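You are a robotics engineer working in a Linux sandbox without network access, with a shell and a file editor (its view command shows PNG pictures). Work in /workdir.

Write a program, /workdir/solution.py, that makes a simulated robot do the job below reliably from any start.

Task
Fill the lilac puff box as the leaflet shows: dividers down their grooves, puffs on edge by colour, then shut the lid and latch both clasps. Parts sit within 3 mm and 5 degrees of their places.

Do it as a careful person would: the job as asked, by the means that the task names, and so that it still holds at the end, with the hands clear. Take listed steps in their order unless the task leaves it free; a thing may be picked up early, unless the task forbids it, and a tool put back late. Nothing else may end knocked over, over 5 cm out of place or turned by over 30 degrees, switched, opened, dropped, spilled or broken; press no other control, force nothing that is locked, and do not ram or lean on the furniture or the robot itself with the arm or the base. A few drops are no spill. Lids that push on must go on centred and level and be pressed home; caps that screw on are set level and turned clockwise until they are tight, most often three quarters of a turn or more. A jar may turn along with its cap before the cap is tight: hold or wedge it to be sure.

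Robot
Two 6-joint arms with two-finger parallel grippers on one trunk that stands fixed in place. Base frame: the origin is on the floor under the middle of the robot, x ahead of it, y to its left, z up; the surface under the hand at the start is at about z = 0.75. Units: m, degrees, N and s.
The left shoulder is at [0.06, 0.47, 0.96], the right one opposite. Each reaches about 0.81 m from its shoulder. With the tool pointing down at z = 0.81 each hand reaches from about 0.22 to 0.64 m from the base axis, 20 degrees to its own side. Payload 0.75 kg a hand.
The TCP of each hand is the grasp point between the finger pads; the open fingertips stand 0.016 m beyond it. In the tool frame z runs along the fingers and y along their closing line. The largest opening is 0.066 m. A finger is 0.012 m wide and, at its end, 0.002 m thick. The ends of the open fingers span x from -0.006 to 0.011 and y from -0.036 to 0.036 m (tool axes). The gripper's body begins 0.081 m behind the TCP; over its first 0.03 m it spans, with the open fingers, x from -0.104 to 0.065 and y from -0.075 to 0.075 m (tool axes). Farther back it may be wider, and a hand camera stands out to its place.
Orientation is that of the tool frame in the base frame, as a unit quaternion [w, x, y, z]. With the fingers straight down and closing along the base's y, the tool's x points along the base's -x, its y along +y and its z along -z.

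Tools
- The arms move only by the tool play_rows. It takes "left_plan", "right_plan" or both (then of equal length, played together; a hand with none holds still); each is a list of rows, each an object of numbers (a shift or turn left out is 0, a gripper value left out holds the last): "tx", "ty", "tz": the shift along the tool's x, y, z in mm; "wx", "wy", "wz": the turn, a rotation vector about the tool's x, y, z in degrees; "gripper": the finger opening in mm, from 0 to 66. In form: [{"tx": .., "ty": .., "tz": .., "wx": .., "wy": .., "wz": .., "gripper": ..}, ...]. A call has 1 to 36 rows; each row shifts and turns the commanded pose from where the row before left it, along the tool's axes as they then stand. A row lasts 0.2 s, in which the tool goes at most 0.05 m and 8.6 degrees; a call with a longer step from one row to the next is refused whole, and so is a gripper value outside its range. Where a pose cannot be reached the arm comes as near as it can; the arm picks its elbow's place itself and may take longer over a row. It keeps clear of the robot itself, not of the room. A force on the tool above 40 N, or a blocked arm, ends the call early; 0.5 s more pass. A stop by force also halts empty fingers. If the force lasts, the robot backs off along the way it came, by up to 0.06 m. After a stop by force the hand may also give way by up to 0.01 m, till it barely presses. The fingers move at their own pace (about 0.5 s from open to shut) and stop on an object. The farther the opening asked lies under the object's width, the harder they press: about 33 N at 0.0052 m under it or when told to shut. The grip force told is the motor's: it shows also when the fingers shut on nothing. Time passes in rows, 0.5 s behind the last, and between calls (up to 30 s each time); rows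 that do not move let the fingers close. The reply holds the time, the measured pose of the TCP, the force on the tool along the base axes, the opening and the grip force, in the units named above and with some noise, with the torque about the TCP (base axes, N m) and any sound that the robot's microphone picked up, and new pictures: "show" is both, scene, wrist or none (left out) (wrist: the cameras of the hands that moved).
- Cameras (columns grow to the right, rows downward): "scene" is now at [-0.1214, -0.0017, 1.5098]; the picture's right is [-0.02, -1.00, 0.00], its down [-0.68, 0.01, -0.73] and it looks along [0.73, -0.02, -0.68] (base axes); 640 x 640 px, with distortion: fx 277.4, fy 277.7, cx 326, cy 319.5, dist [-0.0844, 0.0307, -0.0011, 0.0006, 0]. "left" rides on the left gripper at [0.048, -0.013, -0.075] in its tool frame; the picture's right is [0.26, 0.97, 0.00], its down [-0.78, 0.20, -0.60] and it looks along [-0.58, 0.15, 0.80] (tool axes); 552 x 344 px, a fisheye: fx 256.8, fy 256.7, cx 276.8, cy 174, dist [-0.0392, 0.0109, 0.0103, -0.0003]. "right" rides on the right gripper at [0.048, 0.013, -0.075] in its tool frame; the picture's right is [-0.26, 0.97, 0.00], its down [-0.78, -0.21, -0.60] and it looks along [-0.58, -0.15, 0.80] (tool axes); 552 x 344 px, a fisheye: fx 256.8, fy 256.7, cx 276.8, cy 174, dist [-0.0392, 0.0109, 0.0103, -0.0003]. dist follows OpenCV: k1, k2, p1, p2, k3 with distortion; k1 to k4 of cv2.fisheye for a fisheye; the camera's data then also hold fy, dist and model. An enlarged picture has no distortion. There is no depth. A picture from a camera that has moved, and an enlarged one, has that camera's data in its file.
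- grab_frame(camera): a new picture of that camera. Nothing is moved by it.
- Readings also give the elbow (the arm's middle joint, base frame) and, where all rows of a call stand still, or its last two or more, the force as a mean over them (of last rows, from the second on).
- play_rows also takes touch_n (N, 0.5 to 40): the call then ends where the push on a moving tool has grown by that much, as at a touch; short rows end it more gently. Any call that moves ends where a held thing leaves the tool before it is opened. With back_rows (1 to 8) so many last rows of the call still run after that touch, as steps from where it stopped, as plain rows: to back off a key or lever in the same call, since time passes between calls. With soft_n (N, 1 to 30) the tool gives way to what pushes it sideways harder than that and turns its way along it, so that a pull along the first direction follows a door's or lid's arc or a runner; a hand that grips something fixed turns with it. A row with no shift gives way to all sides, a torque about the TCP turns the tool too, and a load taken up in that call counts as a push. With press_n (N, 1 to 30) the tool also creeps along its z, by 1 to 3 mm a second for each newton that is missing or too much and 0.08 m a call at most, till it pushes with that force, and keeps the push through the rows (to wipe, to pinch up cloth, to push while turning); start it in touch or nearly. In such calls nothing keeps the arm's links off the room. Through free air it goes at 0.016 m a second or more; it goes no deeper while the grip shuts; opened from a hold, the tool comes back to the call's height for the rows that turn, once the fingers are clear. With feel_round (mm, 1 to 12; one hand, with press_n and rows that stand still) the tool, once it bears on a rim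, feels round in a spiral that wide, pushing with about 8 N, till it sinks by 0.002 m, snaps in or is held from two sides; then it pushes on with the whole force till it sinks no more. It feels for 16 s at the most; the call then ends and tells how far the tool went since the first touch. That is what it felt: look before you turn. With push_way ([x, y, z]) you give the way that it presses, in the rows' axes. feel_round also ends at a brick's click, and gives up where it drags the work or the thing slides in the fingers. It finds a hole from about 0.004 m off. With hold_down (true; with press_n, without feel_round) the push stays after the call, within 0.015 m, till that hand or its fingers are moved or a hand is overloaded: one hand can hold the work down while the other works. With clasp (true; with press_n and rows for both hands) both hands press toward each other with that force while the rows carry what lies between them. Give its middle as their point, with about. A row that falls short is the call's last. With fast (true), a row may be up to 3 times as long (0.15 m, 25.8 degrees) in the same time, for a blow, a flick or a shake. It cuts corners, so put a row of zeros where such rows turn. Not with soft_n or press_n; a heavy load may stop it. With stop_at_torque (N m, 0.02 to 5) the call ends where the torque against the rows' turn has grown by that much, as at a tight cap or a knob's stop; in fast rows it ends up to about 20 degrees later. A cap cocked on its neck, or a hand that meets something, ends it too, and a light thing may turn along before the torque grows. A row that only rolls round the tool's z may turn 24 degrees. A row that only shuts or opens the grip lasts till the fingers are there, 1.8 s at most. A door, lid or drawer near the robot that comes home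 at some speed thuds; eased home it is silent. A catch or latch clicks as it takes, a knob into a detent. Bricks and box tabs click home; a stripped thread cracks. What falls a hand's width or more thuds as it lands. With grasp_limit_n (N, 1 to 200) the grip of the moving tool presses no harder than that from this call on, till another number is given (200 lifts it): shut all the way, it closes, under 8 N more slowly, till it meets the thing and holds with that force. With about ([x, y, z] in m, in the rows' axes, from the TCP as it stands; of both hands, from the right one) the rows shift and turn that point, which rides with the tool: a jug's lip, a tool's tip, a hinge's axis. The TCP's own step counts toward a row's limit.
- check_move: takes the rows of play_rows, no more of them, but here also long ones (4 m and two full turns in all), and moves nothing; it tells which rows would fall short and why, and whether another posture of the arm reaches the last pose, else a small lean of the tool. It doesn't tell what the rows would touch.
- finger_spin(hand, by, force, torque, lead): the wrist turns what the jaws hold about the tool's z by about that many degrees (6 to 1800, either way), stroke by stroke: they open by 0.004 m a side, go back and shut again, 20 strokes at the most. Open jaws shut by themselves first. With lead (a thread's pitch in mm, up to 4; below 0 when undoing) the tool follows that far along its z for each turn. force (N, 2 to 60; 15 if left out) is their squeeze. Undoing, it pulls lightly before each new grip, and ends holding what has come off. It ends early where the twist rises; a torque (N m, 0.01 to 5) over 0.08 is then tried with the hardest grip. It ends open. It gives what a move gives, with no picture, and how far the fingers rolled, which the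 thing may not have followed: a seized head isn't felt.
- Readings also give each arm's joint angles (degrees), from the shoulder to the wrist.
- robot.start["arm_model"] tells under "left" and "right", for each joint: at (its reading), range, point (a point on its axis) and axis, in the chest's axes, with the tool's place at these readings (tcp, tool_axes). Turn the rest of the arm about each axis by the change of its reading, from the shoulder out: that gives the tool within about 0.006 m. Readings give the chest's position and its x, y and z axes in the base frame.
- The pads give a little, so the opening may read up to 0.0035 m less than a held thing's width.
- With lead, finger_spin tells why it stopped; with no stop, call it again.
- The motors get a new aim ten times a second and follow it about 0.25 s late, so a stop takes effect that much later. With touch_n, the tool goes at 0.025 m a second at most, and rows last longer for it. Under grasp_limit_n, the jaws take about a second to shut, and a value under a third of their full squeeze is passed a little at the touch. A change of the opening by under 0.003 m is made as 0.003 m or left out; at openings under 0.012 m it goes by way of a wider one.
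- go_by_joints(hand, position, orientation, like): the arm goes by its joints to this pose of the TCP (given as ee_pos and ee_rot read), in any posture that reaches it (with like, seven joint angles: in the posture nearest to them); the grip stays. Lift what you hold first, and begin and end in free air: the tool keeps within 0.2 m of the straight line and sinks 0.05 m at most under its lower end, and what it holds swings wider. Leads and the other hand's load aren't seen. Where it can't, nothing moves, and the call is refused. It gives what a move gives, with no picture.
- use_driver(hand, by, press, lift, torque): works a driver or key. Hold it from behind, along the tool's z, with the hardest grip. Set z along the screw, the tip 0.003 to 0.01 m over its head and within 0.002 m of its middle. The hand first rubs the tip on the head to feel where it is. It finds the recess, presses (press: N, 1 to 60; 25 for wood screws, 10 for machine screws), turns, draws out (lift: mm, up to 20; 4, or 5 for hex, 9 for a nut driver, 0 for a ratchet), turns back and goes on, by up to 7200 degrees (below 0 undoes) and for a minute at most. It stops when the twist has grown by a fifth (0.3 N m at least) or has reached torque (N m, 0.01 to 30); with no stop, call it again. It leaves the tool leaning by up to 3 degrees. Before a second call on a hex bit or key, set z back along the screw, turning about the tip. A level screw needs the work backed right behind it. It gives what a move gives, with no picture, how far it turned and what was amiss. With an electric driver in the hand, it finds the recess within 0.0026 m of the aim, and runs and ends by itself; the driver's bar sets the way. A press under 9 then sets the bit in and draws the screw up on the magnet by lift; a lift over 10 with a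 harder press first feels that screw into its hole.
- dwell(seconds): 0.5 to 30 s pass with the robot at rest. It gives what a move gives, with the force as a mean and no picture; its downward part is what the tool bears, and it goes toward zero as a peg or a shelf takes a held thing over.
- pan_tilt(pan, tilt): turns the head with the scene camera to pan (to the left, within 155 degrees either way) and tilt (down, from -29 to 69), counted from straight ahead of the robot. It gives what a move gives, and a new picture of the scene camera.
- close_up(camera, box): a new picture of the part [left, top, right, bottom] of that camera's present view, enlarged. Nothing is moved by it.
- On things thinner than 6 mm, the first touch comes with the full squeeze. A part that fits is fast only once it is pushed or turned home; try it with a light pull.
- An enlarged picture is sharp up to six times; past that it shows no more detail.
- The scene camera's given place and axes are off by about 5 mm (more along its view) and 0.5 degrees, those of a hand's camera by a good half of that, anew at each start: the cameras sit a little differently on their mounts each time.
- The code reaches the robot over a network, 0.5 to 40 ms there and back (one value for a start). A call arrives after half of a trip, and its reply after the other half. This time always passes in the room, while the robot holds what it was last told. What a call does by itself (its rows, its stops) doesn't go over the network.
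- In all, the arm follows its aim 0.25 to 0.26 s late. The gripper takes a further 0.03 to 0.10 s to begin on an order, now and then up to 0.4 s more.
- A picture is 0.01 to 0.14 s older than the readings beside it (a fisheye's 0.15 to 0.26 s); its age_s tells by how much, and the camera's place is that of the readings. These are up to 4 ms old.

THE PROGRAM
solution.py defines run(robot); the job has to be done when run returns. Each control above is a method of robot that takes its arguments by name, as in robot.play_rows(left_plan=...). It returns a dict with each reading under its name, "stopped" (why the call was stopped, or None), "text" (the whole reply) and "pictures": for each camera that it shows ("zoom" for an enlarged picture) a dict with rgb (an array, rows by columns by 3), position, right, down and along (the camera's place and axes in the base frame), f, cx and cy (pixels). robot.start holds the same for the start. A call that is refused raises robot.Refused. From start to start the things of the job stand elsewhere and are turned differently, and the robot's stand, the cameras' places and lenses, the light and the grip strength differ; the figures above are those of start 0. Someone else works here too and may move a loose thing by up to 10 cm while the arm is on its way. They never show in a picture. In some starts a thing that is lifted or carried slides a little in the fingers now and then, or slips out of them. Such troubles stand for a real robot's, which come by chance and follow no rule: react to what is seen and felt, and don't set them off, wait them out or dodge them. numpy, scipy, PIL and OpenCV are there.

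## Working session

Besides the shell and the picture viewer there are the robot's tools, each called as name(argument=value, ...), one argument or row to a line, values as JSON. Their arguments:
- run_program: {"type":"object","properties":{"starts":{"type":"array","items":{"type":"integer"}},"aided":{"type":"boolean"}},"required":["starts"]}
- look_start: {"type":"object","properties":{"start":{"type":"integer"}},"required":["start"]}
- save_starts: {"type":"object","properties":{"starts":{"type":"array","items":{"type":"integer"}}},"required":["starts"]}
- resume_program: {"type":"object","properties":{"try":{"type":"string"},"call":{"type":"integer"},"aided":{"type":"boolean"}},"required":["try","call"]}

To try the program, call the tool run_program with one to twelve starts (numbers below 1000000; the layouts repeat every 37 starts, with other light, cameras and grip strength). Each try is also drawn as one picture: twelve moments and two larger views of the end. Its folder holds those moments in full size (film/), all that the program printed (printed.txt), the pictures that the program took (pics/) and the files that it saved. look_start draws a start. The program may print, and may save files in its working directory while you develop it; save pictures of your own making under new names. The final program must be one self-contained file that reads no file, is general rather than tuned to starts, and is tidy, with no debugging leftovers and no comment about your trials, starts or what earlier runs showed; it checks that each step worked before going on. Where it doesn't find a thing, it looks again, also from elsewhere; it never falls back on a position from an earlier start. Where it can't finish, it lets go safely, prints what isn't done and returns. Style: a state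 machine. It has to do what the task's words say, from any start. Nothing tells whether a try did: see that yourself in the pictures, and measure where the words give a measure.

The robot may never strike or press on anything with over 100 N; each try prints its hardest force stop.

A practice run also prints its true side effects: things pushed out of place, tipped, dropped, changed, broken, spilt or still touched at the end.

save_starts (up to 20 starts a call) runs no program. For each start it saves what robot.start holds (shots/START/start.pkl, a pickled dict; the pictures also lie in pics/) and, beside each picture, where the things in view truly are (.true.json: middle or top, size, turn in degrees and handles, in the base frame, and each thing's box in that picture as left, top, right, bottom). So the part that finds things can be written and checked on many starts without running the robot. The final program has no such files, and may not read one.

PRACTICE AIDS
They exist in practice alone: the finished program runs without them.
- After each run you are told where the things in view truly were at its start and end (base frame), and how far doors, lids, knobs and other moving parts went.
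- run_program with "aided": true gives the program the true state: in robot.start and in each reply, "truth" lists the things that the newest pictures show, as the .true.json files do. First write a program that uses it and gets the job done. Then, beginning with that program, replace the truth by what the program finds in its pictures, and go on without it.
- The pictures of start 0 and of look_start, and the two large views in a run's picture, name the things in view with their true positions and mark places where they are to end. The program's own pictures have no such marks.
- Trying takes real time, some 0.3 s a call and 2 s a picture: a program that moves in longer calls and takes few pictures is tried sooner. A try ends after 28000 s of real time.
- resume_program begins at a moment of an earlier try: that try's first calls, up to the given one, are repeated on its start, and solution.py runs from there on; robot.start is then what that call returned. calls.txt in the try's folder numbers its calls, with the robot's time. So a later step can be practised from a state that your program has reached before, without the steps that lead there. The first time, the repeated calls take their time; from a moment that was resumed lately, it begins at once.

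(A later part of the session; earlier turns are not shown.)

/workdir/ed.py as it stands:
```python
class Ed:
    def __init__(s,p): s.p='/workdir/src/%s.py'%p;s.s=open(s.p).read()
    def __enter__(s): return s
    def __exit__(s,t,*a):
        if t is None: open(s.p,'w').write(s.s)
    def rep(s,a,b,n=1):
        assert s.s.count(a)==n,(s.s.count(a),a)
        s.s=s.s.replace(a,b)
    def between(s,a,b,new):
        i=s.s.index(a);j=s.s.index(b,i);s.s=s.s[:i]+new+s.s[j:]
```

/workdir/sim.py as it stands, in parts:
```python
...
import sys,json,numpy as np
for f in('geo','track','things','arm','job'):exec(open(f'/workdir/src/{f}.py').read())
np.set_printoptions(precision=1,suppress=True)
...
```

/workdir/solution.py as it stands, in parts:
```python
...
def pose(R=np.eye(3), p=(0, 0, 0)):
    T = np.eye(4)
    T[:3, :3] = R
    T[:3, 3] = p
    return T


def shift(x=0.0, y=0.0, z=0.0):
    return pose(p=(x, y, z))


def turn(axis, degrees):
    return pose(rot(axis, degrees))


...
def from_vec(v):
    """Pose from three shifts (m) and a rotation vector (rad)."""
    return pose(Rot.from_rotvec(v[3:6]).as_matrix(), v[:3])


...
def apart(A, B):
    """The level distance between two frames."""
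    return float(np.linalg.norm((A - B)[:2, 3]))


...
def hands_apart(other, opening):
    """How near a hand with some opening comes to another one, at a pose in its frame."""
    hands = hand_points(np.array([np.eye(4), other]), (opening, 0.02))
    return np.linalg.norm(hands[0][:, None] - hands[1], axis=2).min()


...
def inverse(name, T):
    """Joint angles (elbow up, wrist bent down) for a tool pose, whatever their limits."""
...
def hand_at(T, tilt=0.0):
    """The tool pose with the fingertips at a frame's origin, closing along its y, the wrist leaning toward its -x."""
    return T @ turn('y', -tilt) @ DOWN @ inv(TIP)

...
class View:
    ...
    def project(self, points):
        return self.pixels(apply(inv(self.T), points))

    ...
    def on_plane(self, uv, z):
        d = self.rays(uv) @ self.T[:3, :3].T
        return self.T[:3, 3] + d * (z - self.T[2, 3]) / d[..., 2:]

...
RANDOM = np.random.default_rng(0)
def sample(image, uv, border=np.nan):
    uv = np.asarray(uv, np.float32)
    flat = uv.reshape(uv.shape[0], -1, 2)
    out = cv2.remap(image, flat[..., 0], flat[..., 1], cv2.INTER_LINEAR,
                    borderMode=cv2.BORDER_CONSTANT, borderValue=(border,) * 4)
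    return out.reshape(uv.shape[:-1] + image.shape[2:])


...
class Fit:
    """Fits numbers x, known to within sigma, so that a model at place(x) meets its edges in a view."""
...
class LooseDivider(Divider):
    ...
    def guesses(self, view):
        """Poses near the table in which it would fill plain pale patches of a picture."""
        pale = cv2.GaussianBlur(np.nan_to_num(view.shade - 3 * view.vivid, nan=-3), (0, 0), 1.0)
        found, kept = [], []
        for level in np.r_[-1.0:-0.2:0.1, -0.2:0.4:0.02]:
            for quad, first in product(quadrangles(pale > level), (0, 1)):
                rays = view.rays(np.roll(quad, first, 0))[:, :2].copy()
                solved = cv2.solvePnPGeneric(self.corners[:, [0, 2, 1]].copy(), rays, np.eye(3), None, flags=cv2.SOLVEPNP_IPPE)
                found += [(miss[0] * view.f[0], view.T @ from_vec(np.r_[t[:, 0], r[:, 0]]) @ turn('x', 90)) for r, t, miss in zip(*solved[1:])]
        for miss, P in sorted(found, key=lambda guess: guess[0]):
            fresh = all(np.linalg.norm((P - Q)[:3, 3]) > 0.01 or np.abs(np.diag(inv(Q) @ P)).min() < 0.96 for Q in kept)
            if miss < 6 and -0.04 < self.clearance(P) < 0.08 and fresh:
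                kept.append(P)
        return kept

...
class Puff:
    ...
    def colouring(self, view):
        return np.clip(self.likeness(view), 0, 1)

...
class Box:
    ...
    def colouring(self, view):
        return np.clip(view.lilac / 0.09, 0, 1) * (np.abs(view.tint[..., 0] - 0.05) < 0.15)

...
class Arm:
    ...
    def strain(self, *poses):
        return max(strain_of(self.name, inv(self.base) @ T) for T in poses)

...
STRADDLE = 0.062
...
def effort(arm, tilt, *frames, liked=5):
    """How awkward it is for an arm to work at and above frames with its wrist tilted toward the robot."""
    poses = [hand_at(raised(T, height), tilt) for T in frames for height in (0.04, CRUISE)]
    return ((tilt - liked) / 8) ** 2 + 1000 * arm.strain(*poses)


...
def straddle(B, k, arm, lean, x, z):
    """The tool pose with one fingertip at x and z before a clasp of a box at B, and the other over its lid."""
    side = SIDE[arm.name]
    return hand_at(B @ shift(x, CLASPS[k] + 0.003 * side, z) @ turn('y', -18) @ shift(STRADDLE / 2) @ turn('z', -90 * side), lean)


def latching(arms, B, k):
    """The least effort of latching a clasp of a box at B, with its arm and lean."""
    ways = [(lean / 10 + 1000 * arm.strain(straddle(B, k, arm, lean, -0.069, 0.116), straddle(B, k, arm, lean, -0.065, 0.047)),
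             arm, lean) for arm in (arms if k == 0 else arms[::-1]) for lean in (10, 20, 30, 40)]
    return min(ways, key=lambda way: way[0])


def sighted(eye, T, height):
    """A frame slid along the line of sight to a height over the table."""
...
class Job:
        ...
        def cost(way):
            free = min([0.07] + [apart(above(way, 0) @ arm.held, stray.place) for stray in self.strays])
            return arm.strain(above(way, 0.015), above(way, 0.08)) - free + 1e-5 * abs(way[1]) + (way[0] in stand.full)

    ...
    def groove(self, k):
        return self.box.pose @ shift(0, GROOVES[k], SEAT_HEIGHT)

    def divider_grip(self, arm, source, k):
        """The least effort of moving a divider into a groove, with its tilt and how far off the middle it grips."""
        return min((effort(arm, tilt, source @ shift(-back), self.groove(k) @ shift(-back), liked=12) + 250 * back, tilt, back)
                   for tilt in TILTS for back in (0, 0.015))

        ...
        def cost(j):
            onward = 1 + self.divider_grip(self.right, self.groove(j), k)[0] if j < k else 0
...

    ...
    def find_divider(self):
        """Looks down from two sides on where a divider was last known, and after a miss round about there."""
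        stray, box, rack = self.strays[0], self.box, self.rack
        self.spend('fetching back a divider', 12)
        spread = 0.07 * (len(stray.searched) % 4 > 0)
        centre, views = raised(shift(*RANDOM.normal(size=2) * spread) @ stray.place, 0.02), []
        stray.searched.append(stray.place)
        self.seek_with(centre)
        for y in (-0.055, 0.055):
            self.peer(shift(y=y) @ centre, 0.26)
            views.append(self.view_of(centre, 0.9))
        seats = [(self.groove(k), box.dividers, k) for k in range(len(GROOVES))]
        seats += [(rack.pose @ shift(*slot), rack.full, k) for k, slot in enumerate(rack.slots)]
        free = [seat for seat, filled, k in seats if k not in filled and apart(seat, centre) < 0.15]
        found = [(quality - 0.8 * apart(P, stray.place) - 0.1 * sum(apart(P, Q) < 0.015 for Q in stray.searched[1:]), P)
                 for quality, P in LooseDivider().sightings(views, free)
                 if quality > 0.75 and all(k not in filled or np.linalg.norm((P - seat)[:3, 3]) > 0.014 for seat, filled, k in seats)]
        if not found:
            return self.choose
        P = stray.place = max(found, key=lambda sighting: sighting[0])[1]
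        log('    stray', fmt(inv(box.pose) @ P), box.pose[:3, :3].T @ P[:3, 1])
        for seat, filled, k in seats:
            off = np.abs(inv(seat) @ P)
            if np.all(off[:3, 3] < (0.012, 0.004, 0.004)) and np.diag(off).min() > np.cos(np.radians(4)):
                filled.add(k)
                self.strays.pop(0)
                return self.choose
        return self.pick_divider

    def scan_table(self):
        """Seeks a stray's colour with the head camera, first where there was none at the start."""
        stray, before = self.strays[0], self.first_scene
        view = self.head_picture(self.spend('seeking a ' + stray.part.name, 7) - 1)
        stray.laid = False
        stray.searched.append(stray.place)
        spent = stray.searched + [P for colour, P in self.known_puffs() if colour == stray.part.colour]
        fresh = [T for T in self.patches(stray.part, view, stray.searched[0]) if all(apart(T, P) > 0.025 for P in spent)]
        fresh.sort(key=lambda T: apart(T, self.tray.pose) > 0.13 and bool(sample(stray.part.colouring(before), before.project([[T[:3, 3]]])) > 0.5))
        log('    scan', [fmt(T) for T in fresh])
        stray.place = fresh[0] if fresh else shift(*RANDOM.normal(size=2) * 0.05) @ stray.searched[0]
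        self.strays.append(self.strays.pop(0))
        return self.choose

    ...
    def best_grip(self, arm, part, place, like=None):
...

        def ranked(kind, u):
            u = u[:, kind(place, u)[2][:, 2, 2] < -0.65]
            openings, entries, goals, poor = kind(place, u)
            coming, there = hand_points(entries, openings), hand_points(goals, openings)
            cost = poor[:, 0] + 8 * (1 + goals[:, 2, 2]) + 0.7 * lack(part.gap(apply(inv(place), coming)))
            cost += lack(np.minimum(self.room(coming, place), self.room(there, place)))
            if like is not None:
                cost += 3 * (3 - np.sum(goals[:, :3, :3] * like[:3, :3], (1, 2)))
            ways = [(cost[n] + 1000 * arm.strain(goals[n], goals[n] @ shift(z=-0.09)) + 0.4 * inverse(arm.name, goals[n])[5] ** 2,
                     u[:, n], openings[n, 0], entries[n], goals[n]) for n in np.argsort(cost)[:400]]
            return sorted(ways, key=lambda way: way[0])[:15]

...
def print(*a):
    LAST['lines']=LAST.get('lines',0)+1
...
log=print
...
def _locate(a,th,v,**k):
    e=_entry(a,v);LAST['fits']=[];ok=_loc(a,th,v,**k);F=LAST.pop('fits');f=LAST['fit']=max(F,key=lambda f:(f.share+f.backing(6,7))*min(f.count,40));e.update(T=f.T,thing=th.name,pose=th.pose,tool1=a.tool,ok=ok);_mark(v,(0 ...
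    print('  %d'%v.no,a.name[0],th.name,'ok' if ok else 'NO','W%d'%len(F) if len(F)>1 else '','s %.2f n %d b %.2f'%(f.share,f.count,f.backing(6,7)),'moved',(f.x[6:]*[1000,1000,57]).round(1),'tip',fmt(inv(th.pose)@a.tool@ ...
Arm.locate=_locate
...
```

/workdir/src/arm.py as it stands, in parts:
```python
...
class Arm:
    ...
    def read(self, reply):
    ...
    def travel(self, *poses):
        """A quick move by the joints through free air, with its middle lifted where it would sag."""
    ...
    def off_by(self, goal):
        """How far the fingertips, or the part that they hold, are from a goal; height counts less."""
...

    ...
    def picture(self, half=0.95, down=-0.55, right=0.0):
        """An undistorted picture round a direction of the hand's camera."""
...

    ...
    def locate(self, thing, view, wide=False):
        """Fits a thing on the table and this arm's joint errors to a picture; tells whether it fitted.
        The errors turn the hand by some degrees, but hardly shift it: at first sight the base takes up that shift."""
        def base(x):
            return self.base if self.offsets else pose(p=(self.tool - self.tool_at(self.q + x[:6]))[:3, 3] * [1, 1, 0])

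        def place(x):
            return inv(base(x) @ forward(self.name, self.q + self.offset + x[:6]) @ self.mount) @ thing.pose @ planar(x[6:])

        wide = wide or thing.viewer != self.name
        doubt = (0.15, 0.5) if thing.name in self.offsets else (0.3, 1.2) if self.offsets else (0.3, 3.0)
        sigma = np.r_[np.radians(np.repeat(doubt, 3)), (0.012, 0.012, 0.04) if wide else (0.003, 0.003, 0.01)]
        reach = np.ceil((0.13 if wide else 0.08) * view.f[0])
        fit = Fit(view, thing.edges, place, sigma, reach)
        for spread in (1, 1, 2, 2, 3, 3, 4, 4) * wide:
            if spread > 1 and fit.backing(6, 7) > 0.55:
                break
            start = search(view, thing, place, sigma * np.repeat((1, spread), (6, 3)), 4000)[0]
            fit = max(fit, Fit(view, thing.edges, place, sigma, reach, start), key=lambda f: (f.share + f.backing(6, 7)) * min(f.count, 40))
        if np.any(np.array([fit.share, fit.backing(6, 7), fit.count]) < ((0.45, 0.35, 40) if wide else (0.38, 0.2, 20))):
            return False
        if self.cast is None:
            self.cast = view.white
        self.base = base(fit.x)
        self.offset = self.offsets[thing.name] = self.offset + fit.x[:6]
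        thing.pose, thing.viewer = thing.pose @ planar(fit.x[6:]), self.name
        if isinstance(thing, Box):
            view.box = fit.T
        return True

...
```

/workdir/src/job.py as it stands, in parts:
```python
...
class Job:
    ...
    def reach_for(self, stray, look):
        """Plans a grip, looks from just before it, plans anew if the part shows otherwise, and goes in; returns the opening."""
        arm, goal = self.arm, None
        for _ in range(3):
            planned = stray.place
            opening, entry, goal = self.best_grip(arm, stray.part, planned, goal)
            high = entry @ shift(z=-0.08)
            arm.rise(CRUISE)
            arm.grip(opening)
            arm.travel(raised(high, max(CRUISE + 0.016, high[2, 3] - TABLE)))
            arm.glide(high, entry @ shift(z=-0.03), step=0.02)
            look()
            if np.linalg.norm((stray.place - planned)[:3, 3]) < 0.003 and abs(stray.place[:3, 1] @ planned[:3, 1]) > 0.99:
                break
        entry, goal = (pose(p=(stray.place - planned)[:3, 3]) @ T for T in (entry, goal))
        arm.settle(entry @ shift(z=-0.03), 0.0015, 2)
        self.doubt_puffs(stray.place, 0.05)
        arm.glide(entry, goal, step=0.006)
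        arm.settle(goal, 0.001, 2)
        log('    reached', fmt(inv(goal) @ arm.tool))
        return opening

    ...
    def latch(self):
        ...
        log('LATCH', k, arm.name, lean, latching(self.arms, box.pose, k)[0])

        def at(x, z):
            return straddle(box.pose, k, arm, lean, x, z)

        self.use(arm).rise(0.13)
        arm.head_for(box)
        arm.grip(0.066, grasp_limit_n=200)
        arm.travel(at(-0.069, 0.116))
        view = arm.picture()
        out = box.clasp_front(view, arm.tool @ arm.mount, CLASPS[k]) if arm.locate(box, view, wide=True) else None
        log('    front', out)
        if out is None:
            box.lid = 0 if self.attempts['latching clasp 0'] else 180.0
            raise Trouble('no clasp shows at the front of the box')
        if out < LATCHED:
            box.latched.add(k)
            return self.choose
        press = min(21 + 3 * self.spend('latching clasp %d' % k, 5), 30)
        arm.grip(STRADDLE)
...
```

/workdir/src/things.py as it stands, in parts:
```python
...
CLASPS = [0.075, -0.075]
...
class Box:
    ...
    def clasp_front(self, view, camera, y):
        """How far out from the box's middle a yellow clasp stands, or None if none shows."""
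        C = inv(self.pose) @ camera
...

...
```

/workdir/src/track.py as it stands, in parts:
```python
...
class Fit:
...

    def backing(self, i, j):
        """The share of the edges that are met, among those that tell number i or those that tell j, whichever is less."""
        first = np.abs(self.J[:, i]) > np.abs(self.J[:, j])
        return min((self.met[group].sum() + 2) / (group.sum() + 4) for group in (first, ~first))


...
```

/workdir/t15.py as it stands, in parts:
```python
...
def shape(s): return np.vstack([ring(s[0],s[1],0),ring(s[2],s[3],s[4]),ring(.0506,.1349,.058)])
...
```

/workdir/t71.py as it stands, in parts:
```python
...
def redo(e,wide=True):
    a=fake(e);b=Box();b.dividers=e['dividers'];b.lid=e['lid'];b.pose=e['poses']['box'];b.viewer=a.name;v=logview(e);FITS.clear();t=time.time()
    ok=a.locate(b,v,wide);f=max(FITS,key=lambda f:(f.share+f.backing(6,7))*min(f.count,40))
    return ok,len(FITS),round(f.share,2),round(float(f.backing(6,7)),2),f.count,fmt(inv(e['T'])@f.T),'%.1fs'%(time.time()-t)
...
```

View /workdir/v/m.jpg

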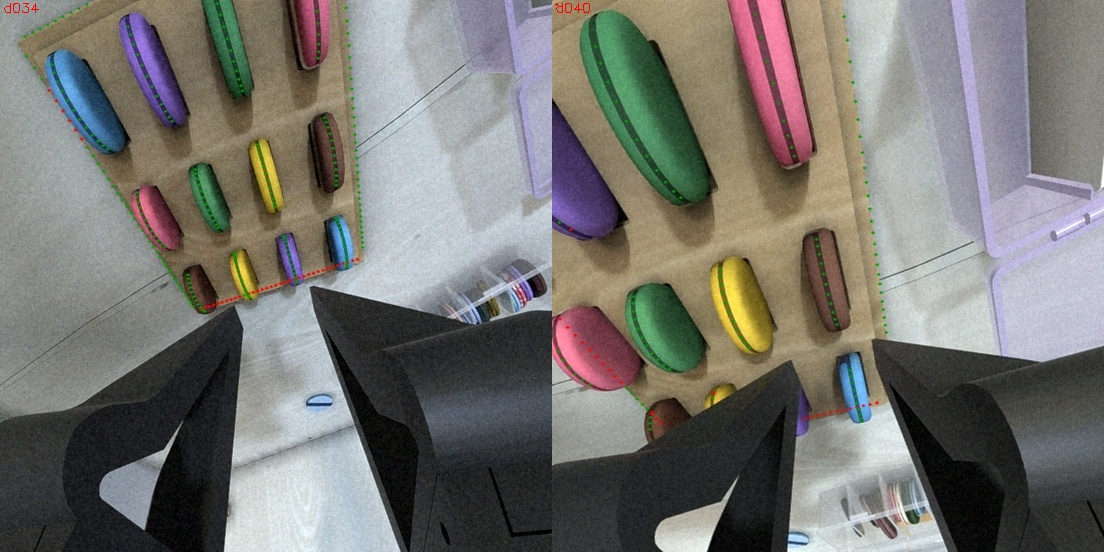

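```bash
cd /workdir && python - <<'E'
from ed import Ed
with Ed('arm') as e:
    e.rep('''        wide = wide or thing.viewer != self.name
''','''        def backing(fit):
            """The box's long edges would fit anywhere along it, so those across it have to fit as well."""
            return fit.lesser_share(6, 7) if isinstance(thing, Box) else fit.share

        wide = wide or thing.viewer != self.name
''')
    e.rep("if spread > 1 and fit.backing(6, 7) > 0.55:","if spread > 1 and backing(fit) > 0.55:")
    e.rep("key=lambda f: (f.share + f.backing(6, 7)) * min(f.count, 40))","key=lambda f: (f.share + backing(f)) * min(f.count, 40))")
    e.rep("[fit.share, fit.backing(6, 7), fit.count]","[fit.share, backing(fit), fit.count]")
with Ed('track') as e:
    e.rep("def backing(self, i, j):","def lesser_share(self, i, j):")
with Ed('log') as e:
    e.rep("key=lambda f:(f.share+f.backing(6,7))*min(f.count,40));","key=lambda f:(f.share+(f.lesser_share(6,7) if th.name=='box' else f.share))*min(f.count,40));")
    e.rep("f.count,f.backing(6,7))","f.count,f.lesser_share(6,7))")
with Ed('job') as e:
    e.between('''        arm.travel(at(-0.069, 0.116))
        view = arm.picture()''','''        log('    front', out)''','''        for _ in range(3):
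            arm.travel(at(-0.069, 0.116))
            view = arm.picture()
            out = box.clasp_front(view, arm.tool @ arm.mount, CLASPS[k]) if arm.locate(box, view, wide=True) else None
            if arm.off_by(at(-0.069, 0.116)) < 0.03:
                break
''')
E
sed -i 's/f.backing(6,7)/f.lesser_share(6,7)/g' t71.py
cat > final.sh <<'E'
#!/bin/bash
cd /workdir; cat src/geo.py src/track.py src/things.py src/arm.py src/job.py | grep -v '^ *log(' > solution.py; python -m py_compile solution.py
E
chmod +x final.sh; ./final.sh; grep -n "log\b\|fmt" solution.py; wc -l solution.py; python -m pyflakes solution.py 2>&1 | head; python - <<'E'
import re,ast,collections
s=open('/workdir/solution.py').read();t=ast.parse(s)
names=[n.name for n in ast.walk(t) if isinstance(n,(ast.FunctionDef,ast.ClassDef))]
names+=[x.id for n in t.body if isinstance(n,ast.Assign) for tt in n.targets for x in ast.walk(tt) if isinstance(x,ast.Name)]
names+=[n.attr for n in ast.walk(t) if isinstance(n,ast.Attribute) and isinstance(n.ctx,ast.Store)]
print('used once:',sorted({n for n in names if len(re.findall(r'\b%s\b'%n,s))<2}))
loads={n.attr for n in ast.walk(t) if isinstance(n,ast.Attribute) and isinstance(n.ctx,ast.Load)}
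print('attr never read:',{n.attr for n in ast.walk(t) if isinstance(n,ast.Attribute) and isinstance(n.ctx,ast.Store)}-loads)
print('long lines',sum(len(l)>130 for l in s.split('\n')),max(map(len,s.split('\n'))))
E
cat src/geo.py
```

```text
246:        return np.log(self.smooth / self.white + 0.025).astype(np.float32)
263:        shade = np.log(self.grey + 0.025).astype(np.float32)
2415 solution.py
python3.13: No module named pyflakes
used once: ['on_plane']
attr never read: {'force'}
long lines 8 148
from collections import Counter
from contextlib import suppress
from functools import cached_property
from itertools import product

import cv2
import numpy as np
from scipy.optimize import linear_sum_assignment
from scipy.spatial.transform import Rotation as Rot

# ---------------------------------------------------------------- rigid motions

def rot(axis, degrees):
    i, j = {'x': (1, 2), 'y': (2, 0), 'z': (0, 1)}[axis]
    R = np.eye(3)
    R[i, i] = R[j, j] = np.cos(np.radians(degrees))
    R[j, i] = np.sin(np.radians(degrees))
    R[i, j] = -R[j, i]
    return R


def pose(R=np.eye(3), p=(0, 0, 0)):
    T = np.eye(4)
    T[:3, :3] = R
    T[:3, 3] = p
    return T


def shift(x=0.0, y=0.0, z=0.0):
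    return pose(p=(x, y, z))


def turn(axis, degrees):
    return pose(rot(axis, degrees))


def inv(T):
    return pose(T[:3, :3].T, -T[:3, :3].T @ T[:3, 3])


def apply(T, points):
    return np.asarray(points, float) @ T[:3, :3].T + T[:3, 3]


def from_vec(v):
    """Pose from three shifts (m) and a rotation vector (rad)."""
    return pose(Rot.from_rotvec(v[3:6]).as_matrix(), v[:3])


def to_vec(T):
    return np.r_[T[:3, 3], Rot.from_matrix(T[:3, :3]).as_rotvec()]


def yaw_of(T):
    return float(np.degrees(np.arctan2(-T[0, 1], T[1, 1])))


def flat_pose(x, y, z, yaw):
    return pose(rot('z', yaw), (x, y, z))


def unit(v):
    v = np.asarray(v, float)
    return v / np.linalg.norm(v, axis=-1, keepdims=True)


def apart(A, B):
    """The level distance between two frames."""
    return float(np.linalg.norm((A - B)[:2, 3]))


def gap_to_block(points, half):
    """Signed distances of points from a block round the origin."""
    d = np.abs(points) - half
    return np.linalg.norm(np.maximum(d, 0), axis=-1) + np.minimum(d.max(-1), 0)


DOWN = pose(np.diag([-1.0, 1.0, -1.0]))

# ---------------------------------------------------------------- arm kinematics

SIDE = {'left': 1.0, 'right': -1.0}
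UPPER_ARM = (0.05955, 0.3)
FOREARM = 0.3
HAND = 0.1998
JOINT_LOW = np.radians([-175, -104, 2, -175, -105, -175])
JOINT_HIGH = np.radians([175, 70, 178, 175, 126, 175])
EASY_LOW = np.radians([-171, -100, 6, -110, 18, -171])
EASY_HIGH = np.radians([171, 66, 174, 110, 122, 171])
TIP = shift(0.0038, 0, 0.0164)
HAND_OUTLINE = np.array([(x, s * y, z) for x, y in ((0.025, 0.06), (-0.03, 0.06), (0.07, 0.02), (-0.104, 0.02))
                         for s in (-1, 1) for z in (-0.081, -0.111)])
FINGERS = np.array([(x, s * y, TIP[2, 3] - h) for h in 0.06 * np.linspace(0, 1, 8) ** 1.5
                    for x in np.linspace(-0.0012 - 0.354 * h, 0.0088 + 0.189 * h, 3)
                    for y in (0.097 * h + 1e-5, 0.459 * h + 0.0016) for s in (-1, 1)])


def hand_points(poses, openings):
    """Points on the fingers and on the body of a hand, for many poses and openings at once."""
    fingers = FINGERS + np.sign(FINGERS) * (0, 0.5, 0) * np.reshape(openings, (-1, 1, 1))
    points = np.concatenate([fingers, np.tile(HAND_OUTLINE, (len(fingers), 1, 1))], 1)
    return points @ poses[:, :3, :3].transpose(0, 2, 1) + poses[:, None, :3, 3]


def hands_apart(other, opening):
    """How near a hand with some opening comes to another one, at a pose in its frame."""
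    hands = hand_points(np.array([np.eye(4), other]), (opening, 0.02))
    return np.linalg.norm(hands[0][:, None] - hands[1], axis=2).min()


def shoulder(name):
    return np.array([0.06, 0.47 * SIDE[name], 0.96])


def forward(name, q):
    c, s = np.cos(q), np.sin(q)
    rz = lambda i: np.array([[c[i], -s[i], 0], [s[i], c[i], 0], [0, 0, 1]])
    ry = lambda i: np.array([[c[i], 0, s[i]], [0, 1, 0], [-s[i], 0, c[i]]])
    upper = rz(0) @ ry(1)
    fore = upper @ ry(2)
    tool = fore @ rz(3) @ ry(4) @ rz(5)
    p = shoulder(name) + upper @ [UPPER_ARM[0], 0, UPPER_ARM[1]] + FOREARM * fore[:, 2] + HAND * tool[:, 2]
    return pose(tool, p)


def wrist_reach(name, T):
    return float(np.linalg.norm(T[:3, 3] - HAND * T[:3, 2] - shoulder(name)))


def inverse(name, T):
    """Joint angles (elbow up, wrist bent down) for a tool pose, whatever their limits."""
    w = T[:3, 3] - HAND * T[:3, 2] - shoulder(name)
    upper, bend = np.hypot(*UPPER_ARM), np.arctan2(*UPPER_ARM)
    c = np.clip((w @ w - upper ** 2 - FOREARM ** 2) / (2 * upper * FOREARM), -1, 1)
    elbow = np.arccos(c)
    q = np.zeros(6)
    q[0] = np.arctan2(w[1], w[0])
    q[1] = np.arctan2(np.hypot(w[0], w[1]), w[2]) - np.arctan2(FOREARM * np.sin(elbow), upper + FOREARM * c) - bend
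    q[2] = elbow + bend
    M = (rot('z', np.degrees(q[0])) @ rot('y', np.degrees(q[1] + q[2]))).T @ T[:3, :3]
    q[3] = np.arctan2(M[1, 2], M[0, 2])
    q[4] = np.arccos(np.clip(M[2, 2], -1, 1))
    q[5] = np.arctan2(M[2, 1], -M[2, 0])
    return q


def strain_of(name, T):
    """How far a tool pose lies beyond an arm's easy reach, or too near the robot's own body."""
    q, hand = inverse(name, T), apply(T, HAND_OUTLINE)
    trunk = np.minimum(0.16 - hand[:, 0], 0.93 - hand[:, 2])
    turret = np.minimum(0.1 - np.linalg.norm(hand[:, :2] - shoulder(name)[:2], axis=1), 1.0 - hand[:, 2])
    joints = np.maximum(EASY_LOW - q, q - EASY_HIGH)
    return max(0.0, wrist_reach(name, T) - 0.588, trunk.max(), turret.max(), 0.1 * joints.max())


def hand_at(T, tilt=0.0):
    """The tool pose with the fingertips at a frame's origin, closing along its y, the wrist leaning toward its -x."""
    return T @ turn('y', -tilt) @ DOWN @ inv(TIP)

# ---------------------------------------------------------------- pictures

class View:
    """A picture with its camera model; T is the camera's pose as the robot reads it, box the box's pose in it."""

    def __init__(self, picture, cast=None):
        self.cast, self.likenesses, self.box = cast, {}, None
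        self.rgb = picture['rgb']
        self.h, self.w = self.rgb.shape[:2]
        axes = np.column_stack([picture[k] for k in ('right', 'down', 'along')])
        u, _, vt = np.linalg.svd(axes)
        self.T = pose(u @ vt, picture['position'])
        self.f = np.array([picture['f'], picture.get('fy', picture['f'])], float)
        self.c = np.array([picture['cx'], picture['cy']], float)
        self.model = picture.get('model')
        self.dist = np.array(picture.get('dist', ()), float)

    def distort(self, xy):
        r2 = np.sum(xy * xy, -1, keepdims=True)
        k = self.dist
        if self.model == 'fisheye':
            r = np.sqrt(r2) + 1e-12
            t = np.arctan(r)
            return xy / r * t * (1 + t * t * (k[0] + t * t * (k[1] + t * t * (k[2] + t * t * k[3]))))
        if self.model and len(k):
            x, y = xy[..., :1], xy[..., 1:]
            skew = np.concatenate([2 * k[2] * x * y + k[3] * (r2 + 2 * x * x),
                                   k[2] * (r2 + 2 * y * y) + 2 * k[3] * x * y], -1)
            return xy * (1 + r2 * (k[0] + r2 * (k[1] + r2 * k[4]))) + skew
        return xy

    def pixels(self, points):
        """Pixels of points that are given in the camera's own frame."""
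        points = np.asarray(points, float)
        return self.distort(points[..., :2] / np.maximum(points[..., 2:], 1e-3)) * self.f + self.c

    def project(self, points):
        return self.pixels(apply(inv(self.T), points))

    def rays(self, uv):
        """Directions of pixels in the camera's own frame."""
        want = (np.asarray(uv, float) - self.c) / self.f
        xy = want.copy()
        if self.model:
            for _ in range(30):
                gain = 1 + np.sum(xy * xy, -1, keepdims=True) if self.model == 'fisheye' else 1
                xy = xy + (want - self.distort(xy)) * np.sqrt(gain)
        return np.concatenate([xy, np.ones_like(xy[..., :1])], -1)

    def on_plane(self, uv, z):
        d = self.rays(uv) @ self.T[:3, :3].T
        return self.T[:3, 3] + d * (z - self.T[2, 3]) / d[..., 2:]

    @cached_property
    def smooth(self):
        return cv2.GaussianBlur(self.rgb.astype(np.float32), (0, 0), 0.7)

    @cached_property
    def white(self):
        """The colour of the pale table top."""
        rgb = self.smooth[::4, ::4].reshape(-1, 3) + 1
        cast = np.median(rgb[rgb.sum(1) >= np.percentile(rgb.sum(1), 70)], 0) if self.cast is None else self.cast
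        top = (rgb / cast).max(1)
        pale = (rgb / cast).min(1) > 0.8 * top
        pale |= pale.sum() < 100
        table = rgb[pale & (top >= np.percentile(top[pale], 60))]
        if self.cast is not None:
            return cast * np.median(table[:, 1]) / cast[1]
        blue = table[:, 2] / table[:, 1]
        return np.median(table[blue <= np.percentile(blue, 60)], 0)

    @cached_property
    def grey(self):
        """Brightness, with the table at 1."""
        return (self.smooth / self.white).max(2)

    @cached_property
    def hidden(self):
        """Where the black robot covers the picture."""
        rgb = self.smooth / self.white
        dark = (self.grey < 0.42) & (self.grey - rgb.min(2) < 0.2 * self.grey + 0.03)
        dark = cv2.morphologyEx(dark.astype(np.uint8), cv2.MORPH_OPEN, np.ones((5, 5), np.uint8))
        return cv2.dilate(dark, np.ones((5, 5), np.uint8)) > 0

    @cached_property
    def logs(self):
        return np.log(self.smooth / self.white + 0.025).astype(np.float32)

    @cached_property
    def darkness(self):
        return -self.logs.max(2)

    @cached_property
    def hue(self):
        """Logarithms of red and of blue over green, zero on the table."""
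        return self.logs[..., [0, 2]] - self.logs[..., 1:2]

    @cached_property
    def tint(self):
        return np.where(self.hidden[..., None], np.float32('nan'), self.hue)

    @cached_property
    def shade(self):
        shade = np.log(self.grey + 0.025).astype(np.float32)
        shade[self.hidden] = np.nan
        return shade

    @cached_property
    def tones(self):
        return np.dstack([3 * self.tint, self.shade])

    @cached_property
    def vivid(self):
        return np.linalg.norm(self.tint, axis=2).astype(np.float32)

    @cached_property
    def lilac(self):
        return np.ascontiguousarray(self.tint[..., 1])

    @cached_property
    def plastic(self):
        """The lilac tint, unknown on things of a strong colour."""
        strong = (np.linalg.norm(self.hue - np.float32([0.04, 0.1]), axis=2) > 0.27).astype(np.uint8)
        strong = cv2.dilate(cv2.morphologyEx(strong, cv2.MORPH_OPEN, np.ones((3, 3), np.uint8)), np.ones((5, 5), np.uint8))
        return np.where(strong > 0, np.float32('nan'), self.lilac)

    @cached_property
    def wood(self):
        return self.tint[..., 0] - self.tint[..., 1]
```

```bash
cd /workdir && python - <<'E'
from ed import Ed
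with Ed('geo') as e:
    e.between("    def on_plane(self","    @cached_property\n    def smooth","")
with Ed('arm') as e:
    e.rep("        self.force = np.array(reply.get(n + '_mean force', reply[n + '_force']), float)\n","")
with Ed('log') as e:
    e.rep("log=print\n","log=print\nArm.force=property(lambda a:np.array(a.reply.get(a.name+'_mean force',a.reply[a.name+'_force']),float))\n")
E
./final.sh; awk 'length>125{print FILENAME":"FNR": "$0}' solution.py | cut -c1-190; head -5 solution.py; grep -n "^# ---" -B2 solution.py | grep -c .
```

```text
solution.py:612:         """A way for another hand to take it, picked by three numbers u between -1 and 1: a turn of its frame, and the tool's pose."""
solution.py:642:                 solved = cv2.solvePnPGeneric(self.corners[:, [0, 2, 1]].copy(), rays, np.eye(3), None, flags=cv2.SOLVEPNP_IPPE)
solution.py:643:                 found += [(miss[0] * view.f[0], view.T @ from_vec(np.r_[t[:, 0], r[:, 0]]) @ turn('x', 90)) for r, t, miss in zip(*solved[1:])]
solution.py:757:         coloured = cv2.morphologyEx((self.colouring(view) > 0.62).astype(np.uint8), cv2.MORPH_OPEN, np.ones((3, 3), np.uint8))
solution.py:764:         return [pose(p=p) for p, area in zip(points, areas) if 0.0002 < area < 0.008 and 0.05 < p[0] < 0.8 and abs(p[1]) < 0.8]
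solution.py:847:     return np.any((h > -0.002) & (out > -0.0015) & (out < 0.459 * h + 0.004) & (x > -0.003 - 0.354 * h) & (x < 0.011 + 0.189 * h), 1)
solution.py:1381:             fit = max(fit, Fit(view, thing.edges, place, sigma, reach, start), key=lambda f: (f.share + backing(f)) * min(f.count, 40))
solution.py:1468:     return hand_at(B @ shift(x, CLASPS[k] + 0.003 * side, z) @ turn('y', -18) @ shift(STRADDLE / 2) @ turn('z', -90 * side), lean)
solution.py:1473:     ways = [(lean / 10 + 1000 * arm.strain(straddle(B, k, arm, lean, -0.069, 0.116), straddle(B, k, arm, lean, -0.065, 0.047)),
solution.py:1698:         return min((effort(arm, tilt, source @ shift(-back), self.groove(k) @ shift(-back), liked=12) + 250 * back, tilt, back)
solution.py:1712:             return onward + (j not in box.dividers) * (1 + self.divider_grip(self.left, rack.pose @ shift(*rack.slots[slot]), j)[0])
solution.py:2029:                 ways.append((1000 * strain + rolls + 12 * max(giving @ taking, -0.5) + taking @ offer[:3, 0], offer, spin, grip))
solution.py:2083:         beside = max((grip @ shift(0, y, -0.05) for y in (-0.05, 0.05)), key=lambda T: hands_apart(giver.held @ T, giver.width))
solution.py:2136:         """Updates the place of a stray puff from a picture, sought anywhere in it or only nearby; tells whether it showed."""
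solution.py:2183:                  if quality > 0.75 and all(k not in filled or np.linalg.norm((P - seat)[:3, 3]) > 0.014 for seat, filled, k in seats)]
solution.py:2203:         fresh.sort(key=lambda T: apart(T, self.tray.pose) > 0.13 and bool(sample(stray.part.colouring(before), before.project([[T[:3, 3]]])) > 0.5))
solution.py:2216:         """The opening and the tool's poses that take a part with the most room round the fingers, if possible like another pose."""
solution.py:2228:             ways = [(cost[n] + 1000 * arm.strain(goals[n], goals[n] @ shift(z=-0.09)) + 0.4 * inverse(arm.name, goals[n])[5] ** 2,
solution.py:2237:                 ways = ranked(kind, np.clip(u + spread * RANDOM.normal(size=u.shape) * RANDOM.random((1, u.shape[1], 1)), -1, 1))
solution.py:2245:         """Plans a grip, looks from just before it, plans anew if the part shows otherwise, and goes in; returns the opening."""
solution.py:2353:         """Looks at a clasp and, while it stands out, swings it in with the near fingertip, above its lip where that can't jam."""
from collections import Counter
from contextlib import suppress
from functools import cached_property
from itertools import product

27
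```

```bash
cd /workdir && python - <<'E'
from ed import Ed
with Ed('geo') as e:
    e.rep("from collections import Counter\n",'''"""Fills the lilac puff box as its leaflet shows, shuts its lid and latches its clasps.

The head camera finds the box, the dividers' rack and the puffs' tray. From there on, line models that are fitted
to the hands' pictures tell where the things, the held part and the hand itself are. Job is the state machine.
Lengths are in metres; a thing's frame has x away from the robot, y to its left and z up.
"""
from collections import Counter
''')
with Ed('things') as e:
    e.rep('''        """A way for another hand to take it, picked by three numbers u between -1 and 1: a turn of its frame, and the tool's pose."""''',
'''        """A way for another hand to take it, picked by three numbers u between -1 and 1:
        a turn of its frame, and the tool's pose."""''')
    e.between("                solved = cv2.solvePnPGeneric","        for miss, P in sorted(found",'''                solved = cv2.solvePnPGeneric(outline, rays, np.eye(3), None, flags=cv2.SOLVEPNP_IPPE)
                found += [(miss[0] * view.f[0], view.T @ from_vec(np.r_[t[:, 0], r[:, 0]]) @ turn('x', 90))
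                          for r, t, miss in zip(*solved[1:])]
''')
    e.rep("        found, kept = [], []\n","        outline, found, kept = self.corners[:, [0, 2, 1]].copy(), [], []\n")
    e.rep('''        coloured = cv2.morphologyEx((self.colouring(view) > 0.62).astype(np.uint8), cv2.MORPH_OPEN, np.ones((3, 3), np.uint8))
        coloured = cv2.morphologyEx(coloured, cv2.MORPH_CLOSE, np.ones((9, 9), np.uint8))
''','''        coloured = (self.colouring(view) > 0.62).astype(np.uint8)
        for operation, size in ((cv2.MORPH_OPEN, 3), (cv2.MORPH_CLOSE, 9)):
            coloured = cv2.morphologyEx(coloured, operation, np.ones((size, size), np.uint8))
''')
    e.rep('''        return [pose(p=p) for p, area in zip(points, areas) if 0.0002 < area < 0.008 and 0.05 < p[0] < 0.8 and abs(p[1]) < 0.8]
''','''        return [shift(x, y, z) for (x, y, z), area in zip(points, areas)
                if 0.0002 < area < 0.008 and 0.05 < x < 0.8 and abs(y) < 0.8]
''')
    e.rep('''    return np.any((h > -0.002) & (out > -0.0015) & (out < 0.459 * h + 0.004) & (x > -0.003 - 0.354 * h) & (x < 0.011 + 0.189 * h), 1)
''','''    within = (out > -0.0015) & (out < 0.459 * h + 0.004) & (x > -0.003 - 0.354 * h) & (x < 0.011 + 0.189 * h)
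    return np.any(within & (h > -0.002), 1)
''')
with Ed('arm') as e:
    e.rep('''            fit = max(fit, Fit(view, thing.edges, place, sigma, reach, start), key=lambda f: (f.share + backing(f)) * min(f.count, 40))
''','''            other = Fit(view, thing.edges, place, sigma, reach, start)
            fit = max(fit, other, key=lambda f: (f.share + backing(f)) * min(f.count, 40))
''')
with Ed('job') as e:
    e.rep('''    return hand_at(B @ shift(x, CLASPS[k] + 0.003 * side, z) @ turn('y', -18) @ shift(STRADDLE / 2) @ turn('z', -90 * side), lean)
''','''    near_tip = B @ shift(x, CLASPS[k] + 0.003 * side, z) @ turn('y', -18)
    return hand_at(near_tip @ shift(STRADDLE / 2) @ turn('z', -90 * side), lean)
''')
    e.between('''    ways = [(lean / 10 + 1000 * arm.strain(straddle''','''    return min(ways, key=lambda way: way[0])


def sighted''','''    path = (-0.069, 0.116), (-0.065, 0.047)
    ways = [(lean / 10 + 1000 * arm.strain(*(straddle(B, k, arm, lean, x, z) for x, z in path)), arm, lean)
            for arm in (arms if k == 0 else arms[::-1]) for lean in (10, 20, 30, 40)]
''')
    e.rep('''        return min((effort(arm, tilt, source @ shift(-back), self.groove(k) @ shift(-back), liked=12) + 250 * back, tilt, back)
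                   for tilt in TILTS for back in (0, 0.015))
''','''        return min((effort(arm, tilt, *(T @ shift(-back) for T in (source, self.groove(k))), liked=12) + 250 * back,
                    tilt, back) for tilt in TILTS for back in (0, 0.015))
''')
    e.rep('''            return onward + (j not in box.dividers) * (1 + self.divider_grip(self.left, rack.pose @ shift(*rack.slots[slot]), j)[0])
''','''            fetching = 1 + self.divider_grip(self.left, rack.pose @ shift(*rack.slots[slot]), j)[0]
            return onward + fetching * (j not in box.dividers)
''')
    e.rep('''                ways.append((1000 * strain + rolls + 12 * max(giving @ taking, -0.5) + taking @ offer[:3, 0], offer, spin, grip))
''','''                cost = 1000 * strain + rolls + 12 * max(giving @ taking, -0.5) + taking @ offer[:3, 0]
                ways.append((cost, offer, spin, grip))
''')
    e.rep('''        beside = max((grip @ shift(0, y, -0.05) for y in (-0.05, 0.05)), key=lambda T: hands_apart(giver.held @ T, giver.width))
''','''        sides = [grip @ shift(0, y, -0.05) for y in (-0.05, 0.05)]
        beside = max(sides, key=lambda T: hands_apart(giver.held @ T, giver.width))
''')
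    e.rep('''"""Updates the place of a stray puff from a picture, sought anywhere in it or only nearby; tells whether it showed."""''','''"""Seeks a stray puff anywhere in a picture, or only nearby, and updates its place; tells whether it showed."""''')
    e.rep('''        found = [(quality - 0.8''','''        taken = [seat for seat, filled, k in seats if k in filled]
        found = [(quality - 0.8''')
    e.rep("all(k not in filled or np.linalg.norm((P - seat)[:3, 3]) > 0.014 for seat, filled, k in seats)]","all(np.linalg.norm((P - seat)[:3, 3]) > 0.014 for seat in taken)]")
    e.rep('''        fresh.sort(key=lambda T: apart(T, self.tray.pose) > 0.13 and bool(sample(stray.part.colouring(before), before.project([[T[:3, 3]]])) > 0.5))
''','''        fresh.sort(key=there_before)
''')
    e.rep('''        stray, before = self.strays[0], self.first_scene
''','''        stray, before = self.strays[0], self.first_scene

        def there_before(T):
            coloured = sample(stray.part.colouring(before), before.project([[T[:3, 3]]])).item() > 0.5
            return coloured and apart(T, self.tray.pose) > 0.13

''')
    e.rep('''"""The opening and the tool's poses that take a part with the most room round the fingers, if possible like another pose."""''','''"""The opening and the tool's poses that take a part with the most room round the fingers,
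        if possible like another pose."""''')
    e.between('''            ways = [(cost[n] + 1000 * arm.strain(goals[n]''','''            return sorted(ways''','''            ways = [(cost[n] + awkwardness(goals[n]), u[:, n], openings[n, 0], entries[n], goals[n])
                    for n in np.argsort(cost)[:400]]
''')
    e.rep('''        def ranked(kind, u):
''','''        def awkwardness(T):
            return 1000 * arm.strain(T, T @ shift(z=-0.09)) + 0.4 * inverse(arm.name, T)[5] ** 2

        def ranked(kind, u):
''')
    e.rep('''                ways = ranked(kind, np.clip(u + spread * RANDOM.normal(size=u.shape) * RANDOM.random((1, u.shape[1], 1)), -1, 1))
''','''                u += spread * RANDOM.normal(size=u.shape) * RANDOM.random((1, u.shape[1], 1))
                ways = ranked(kind, np.clip(u, -1, 1))
''')
    e.rep('''"""Plans a grip, looks from just before it, plans anew if the part shows otherwise, and goes in; returns the opening."""''','''"""Plans a grip, looks from just before it, plans anew if need be, and goes in; returns the opening."""''')
    e.rep('''"""Looks at a clasp and, while it stands out, swings it in with the near fingertip, above its lip where that can't jam."""''','''"""Looks at a clasp and, while it stands out, swings it in with the near fingertip,
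        above its lip, where that can't jam."""''')
E
python - <<'E'
import re
for f in ('geo','track','things','arm','job'):
    p=f'/workdir/src/{f}.py';s=open(p).read()
    s=re.sub(r'\n+(# -{64} [^\n]*)\n+(def |class )',r'\n\n\n\1\n\n\2',s) if f=='geo' else s
    s=re.sub(r'\n+(# -{64} [^\n]*)\n',r'\n\n\n\1\n',s)
    open(p,'w').write(s.rstrip('\n')+'\n')
E
./final.sh; awk 'length>125' solution.py | wc -l; cp -r src old/src_054; cp solution.py old/final_054.py; sed -n 8,20p solution.py
```

```text
0
from contextlib import suppress
from functools import cached_property
from itertools import product

import cv2
import numpy as np
from scipy.optimize import linear_sum_assignment
from scipy.spatial.transform import Rotation as Rot


# ---------------------------------------------------------------- rigid motions

def rot(axis, degrees):
```

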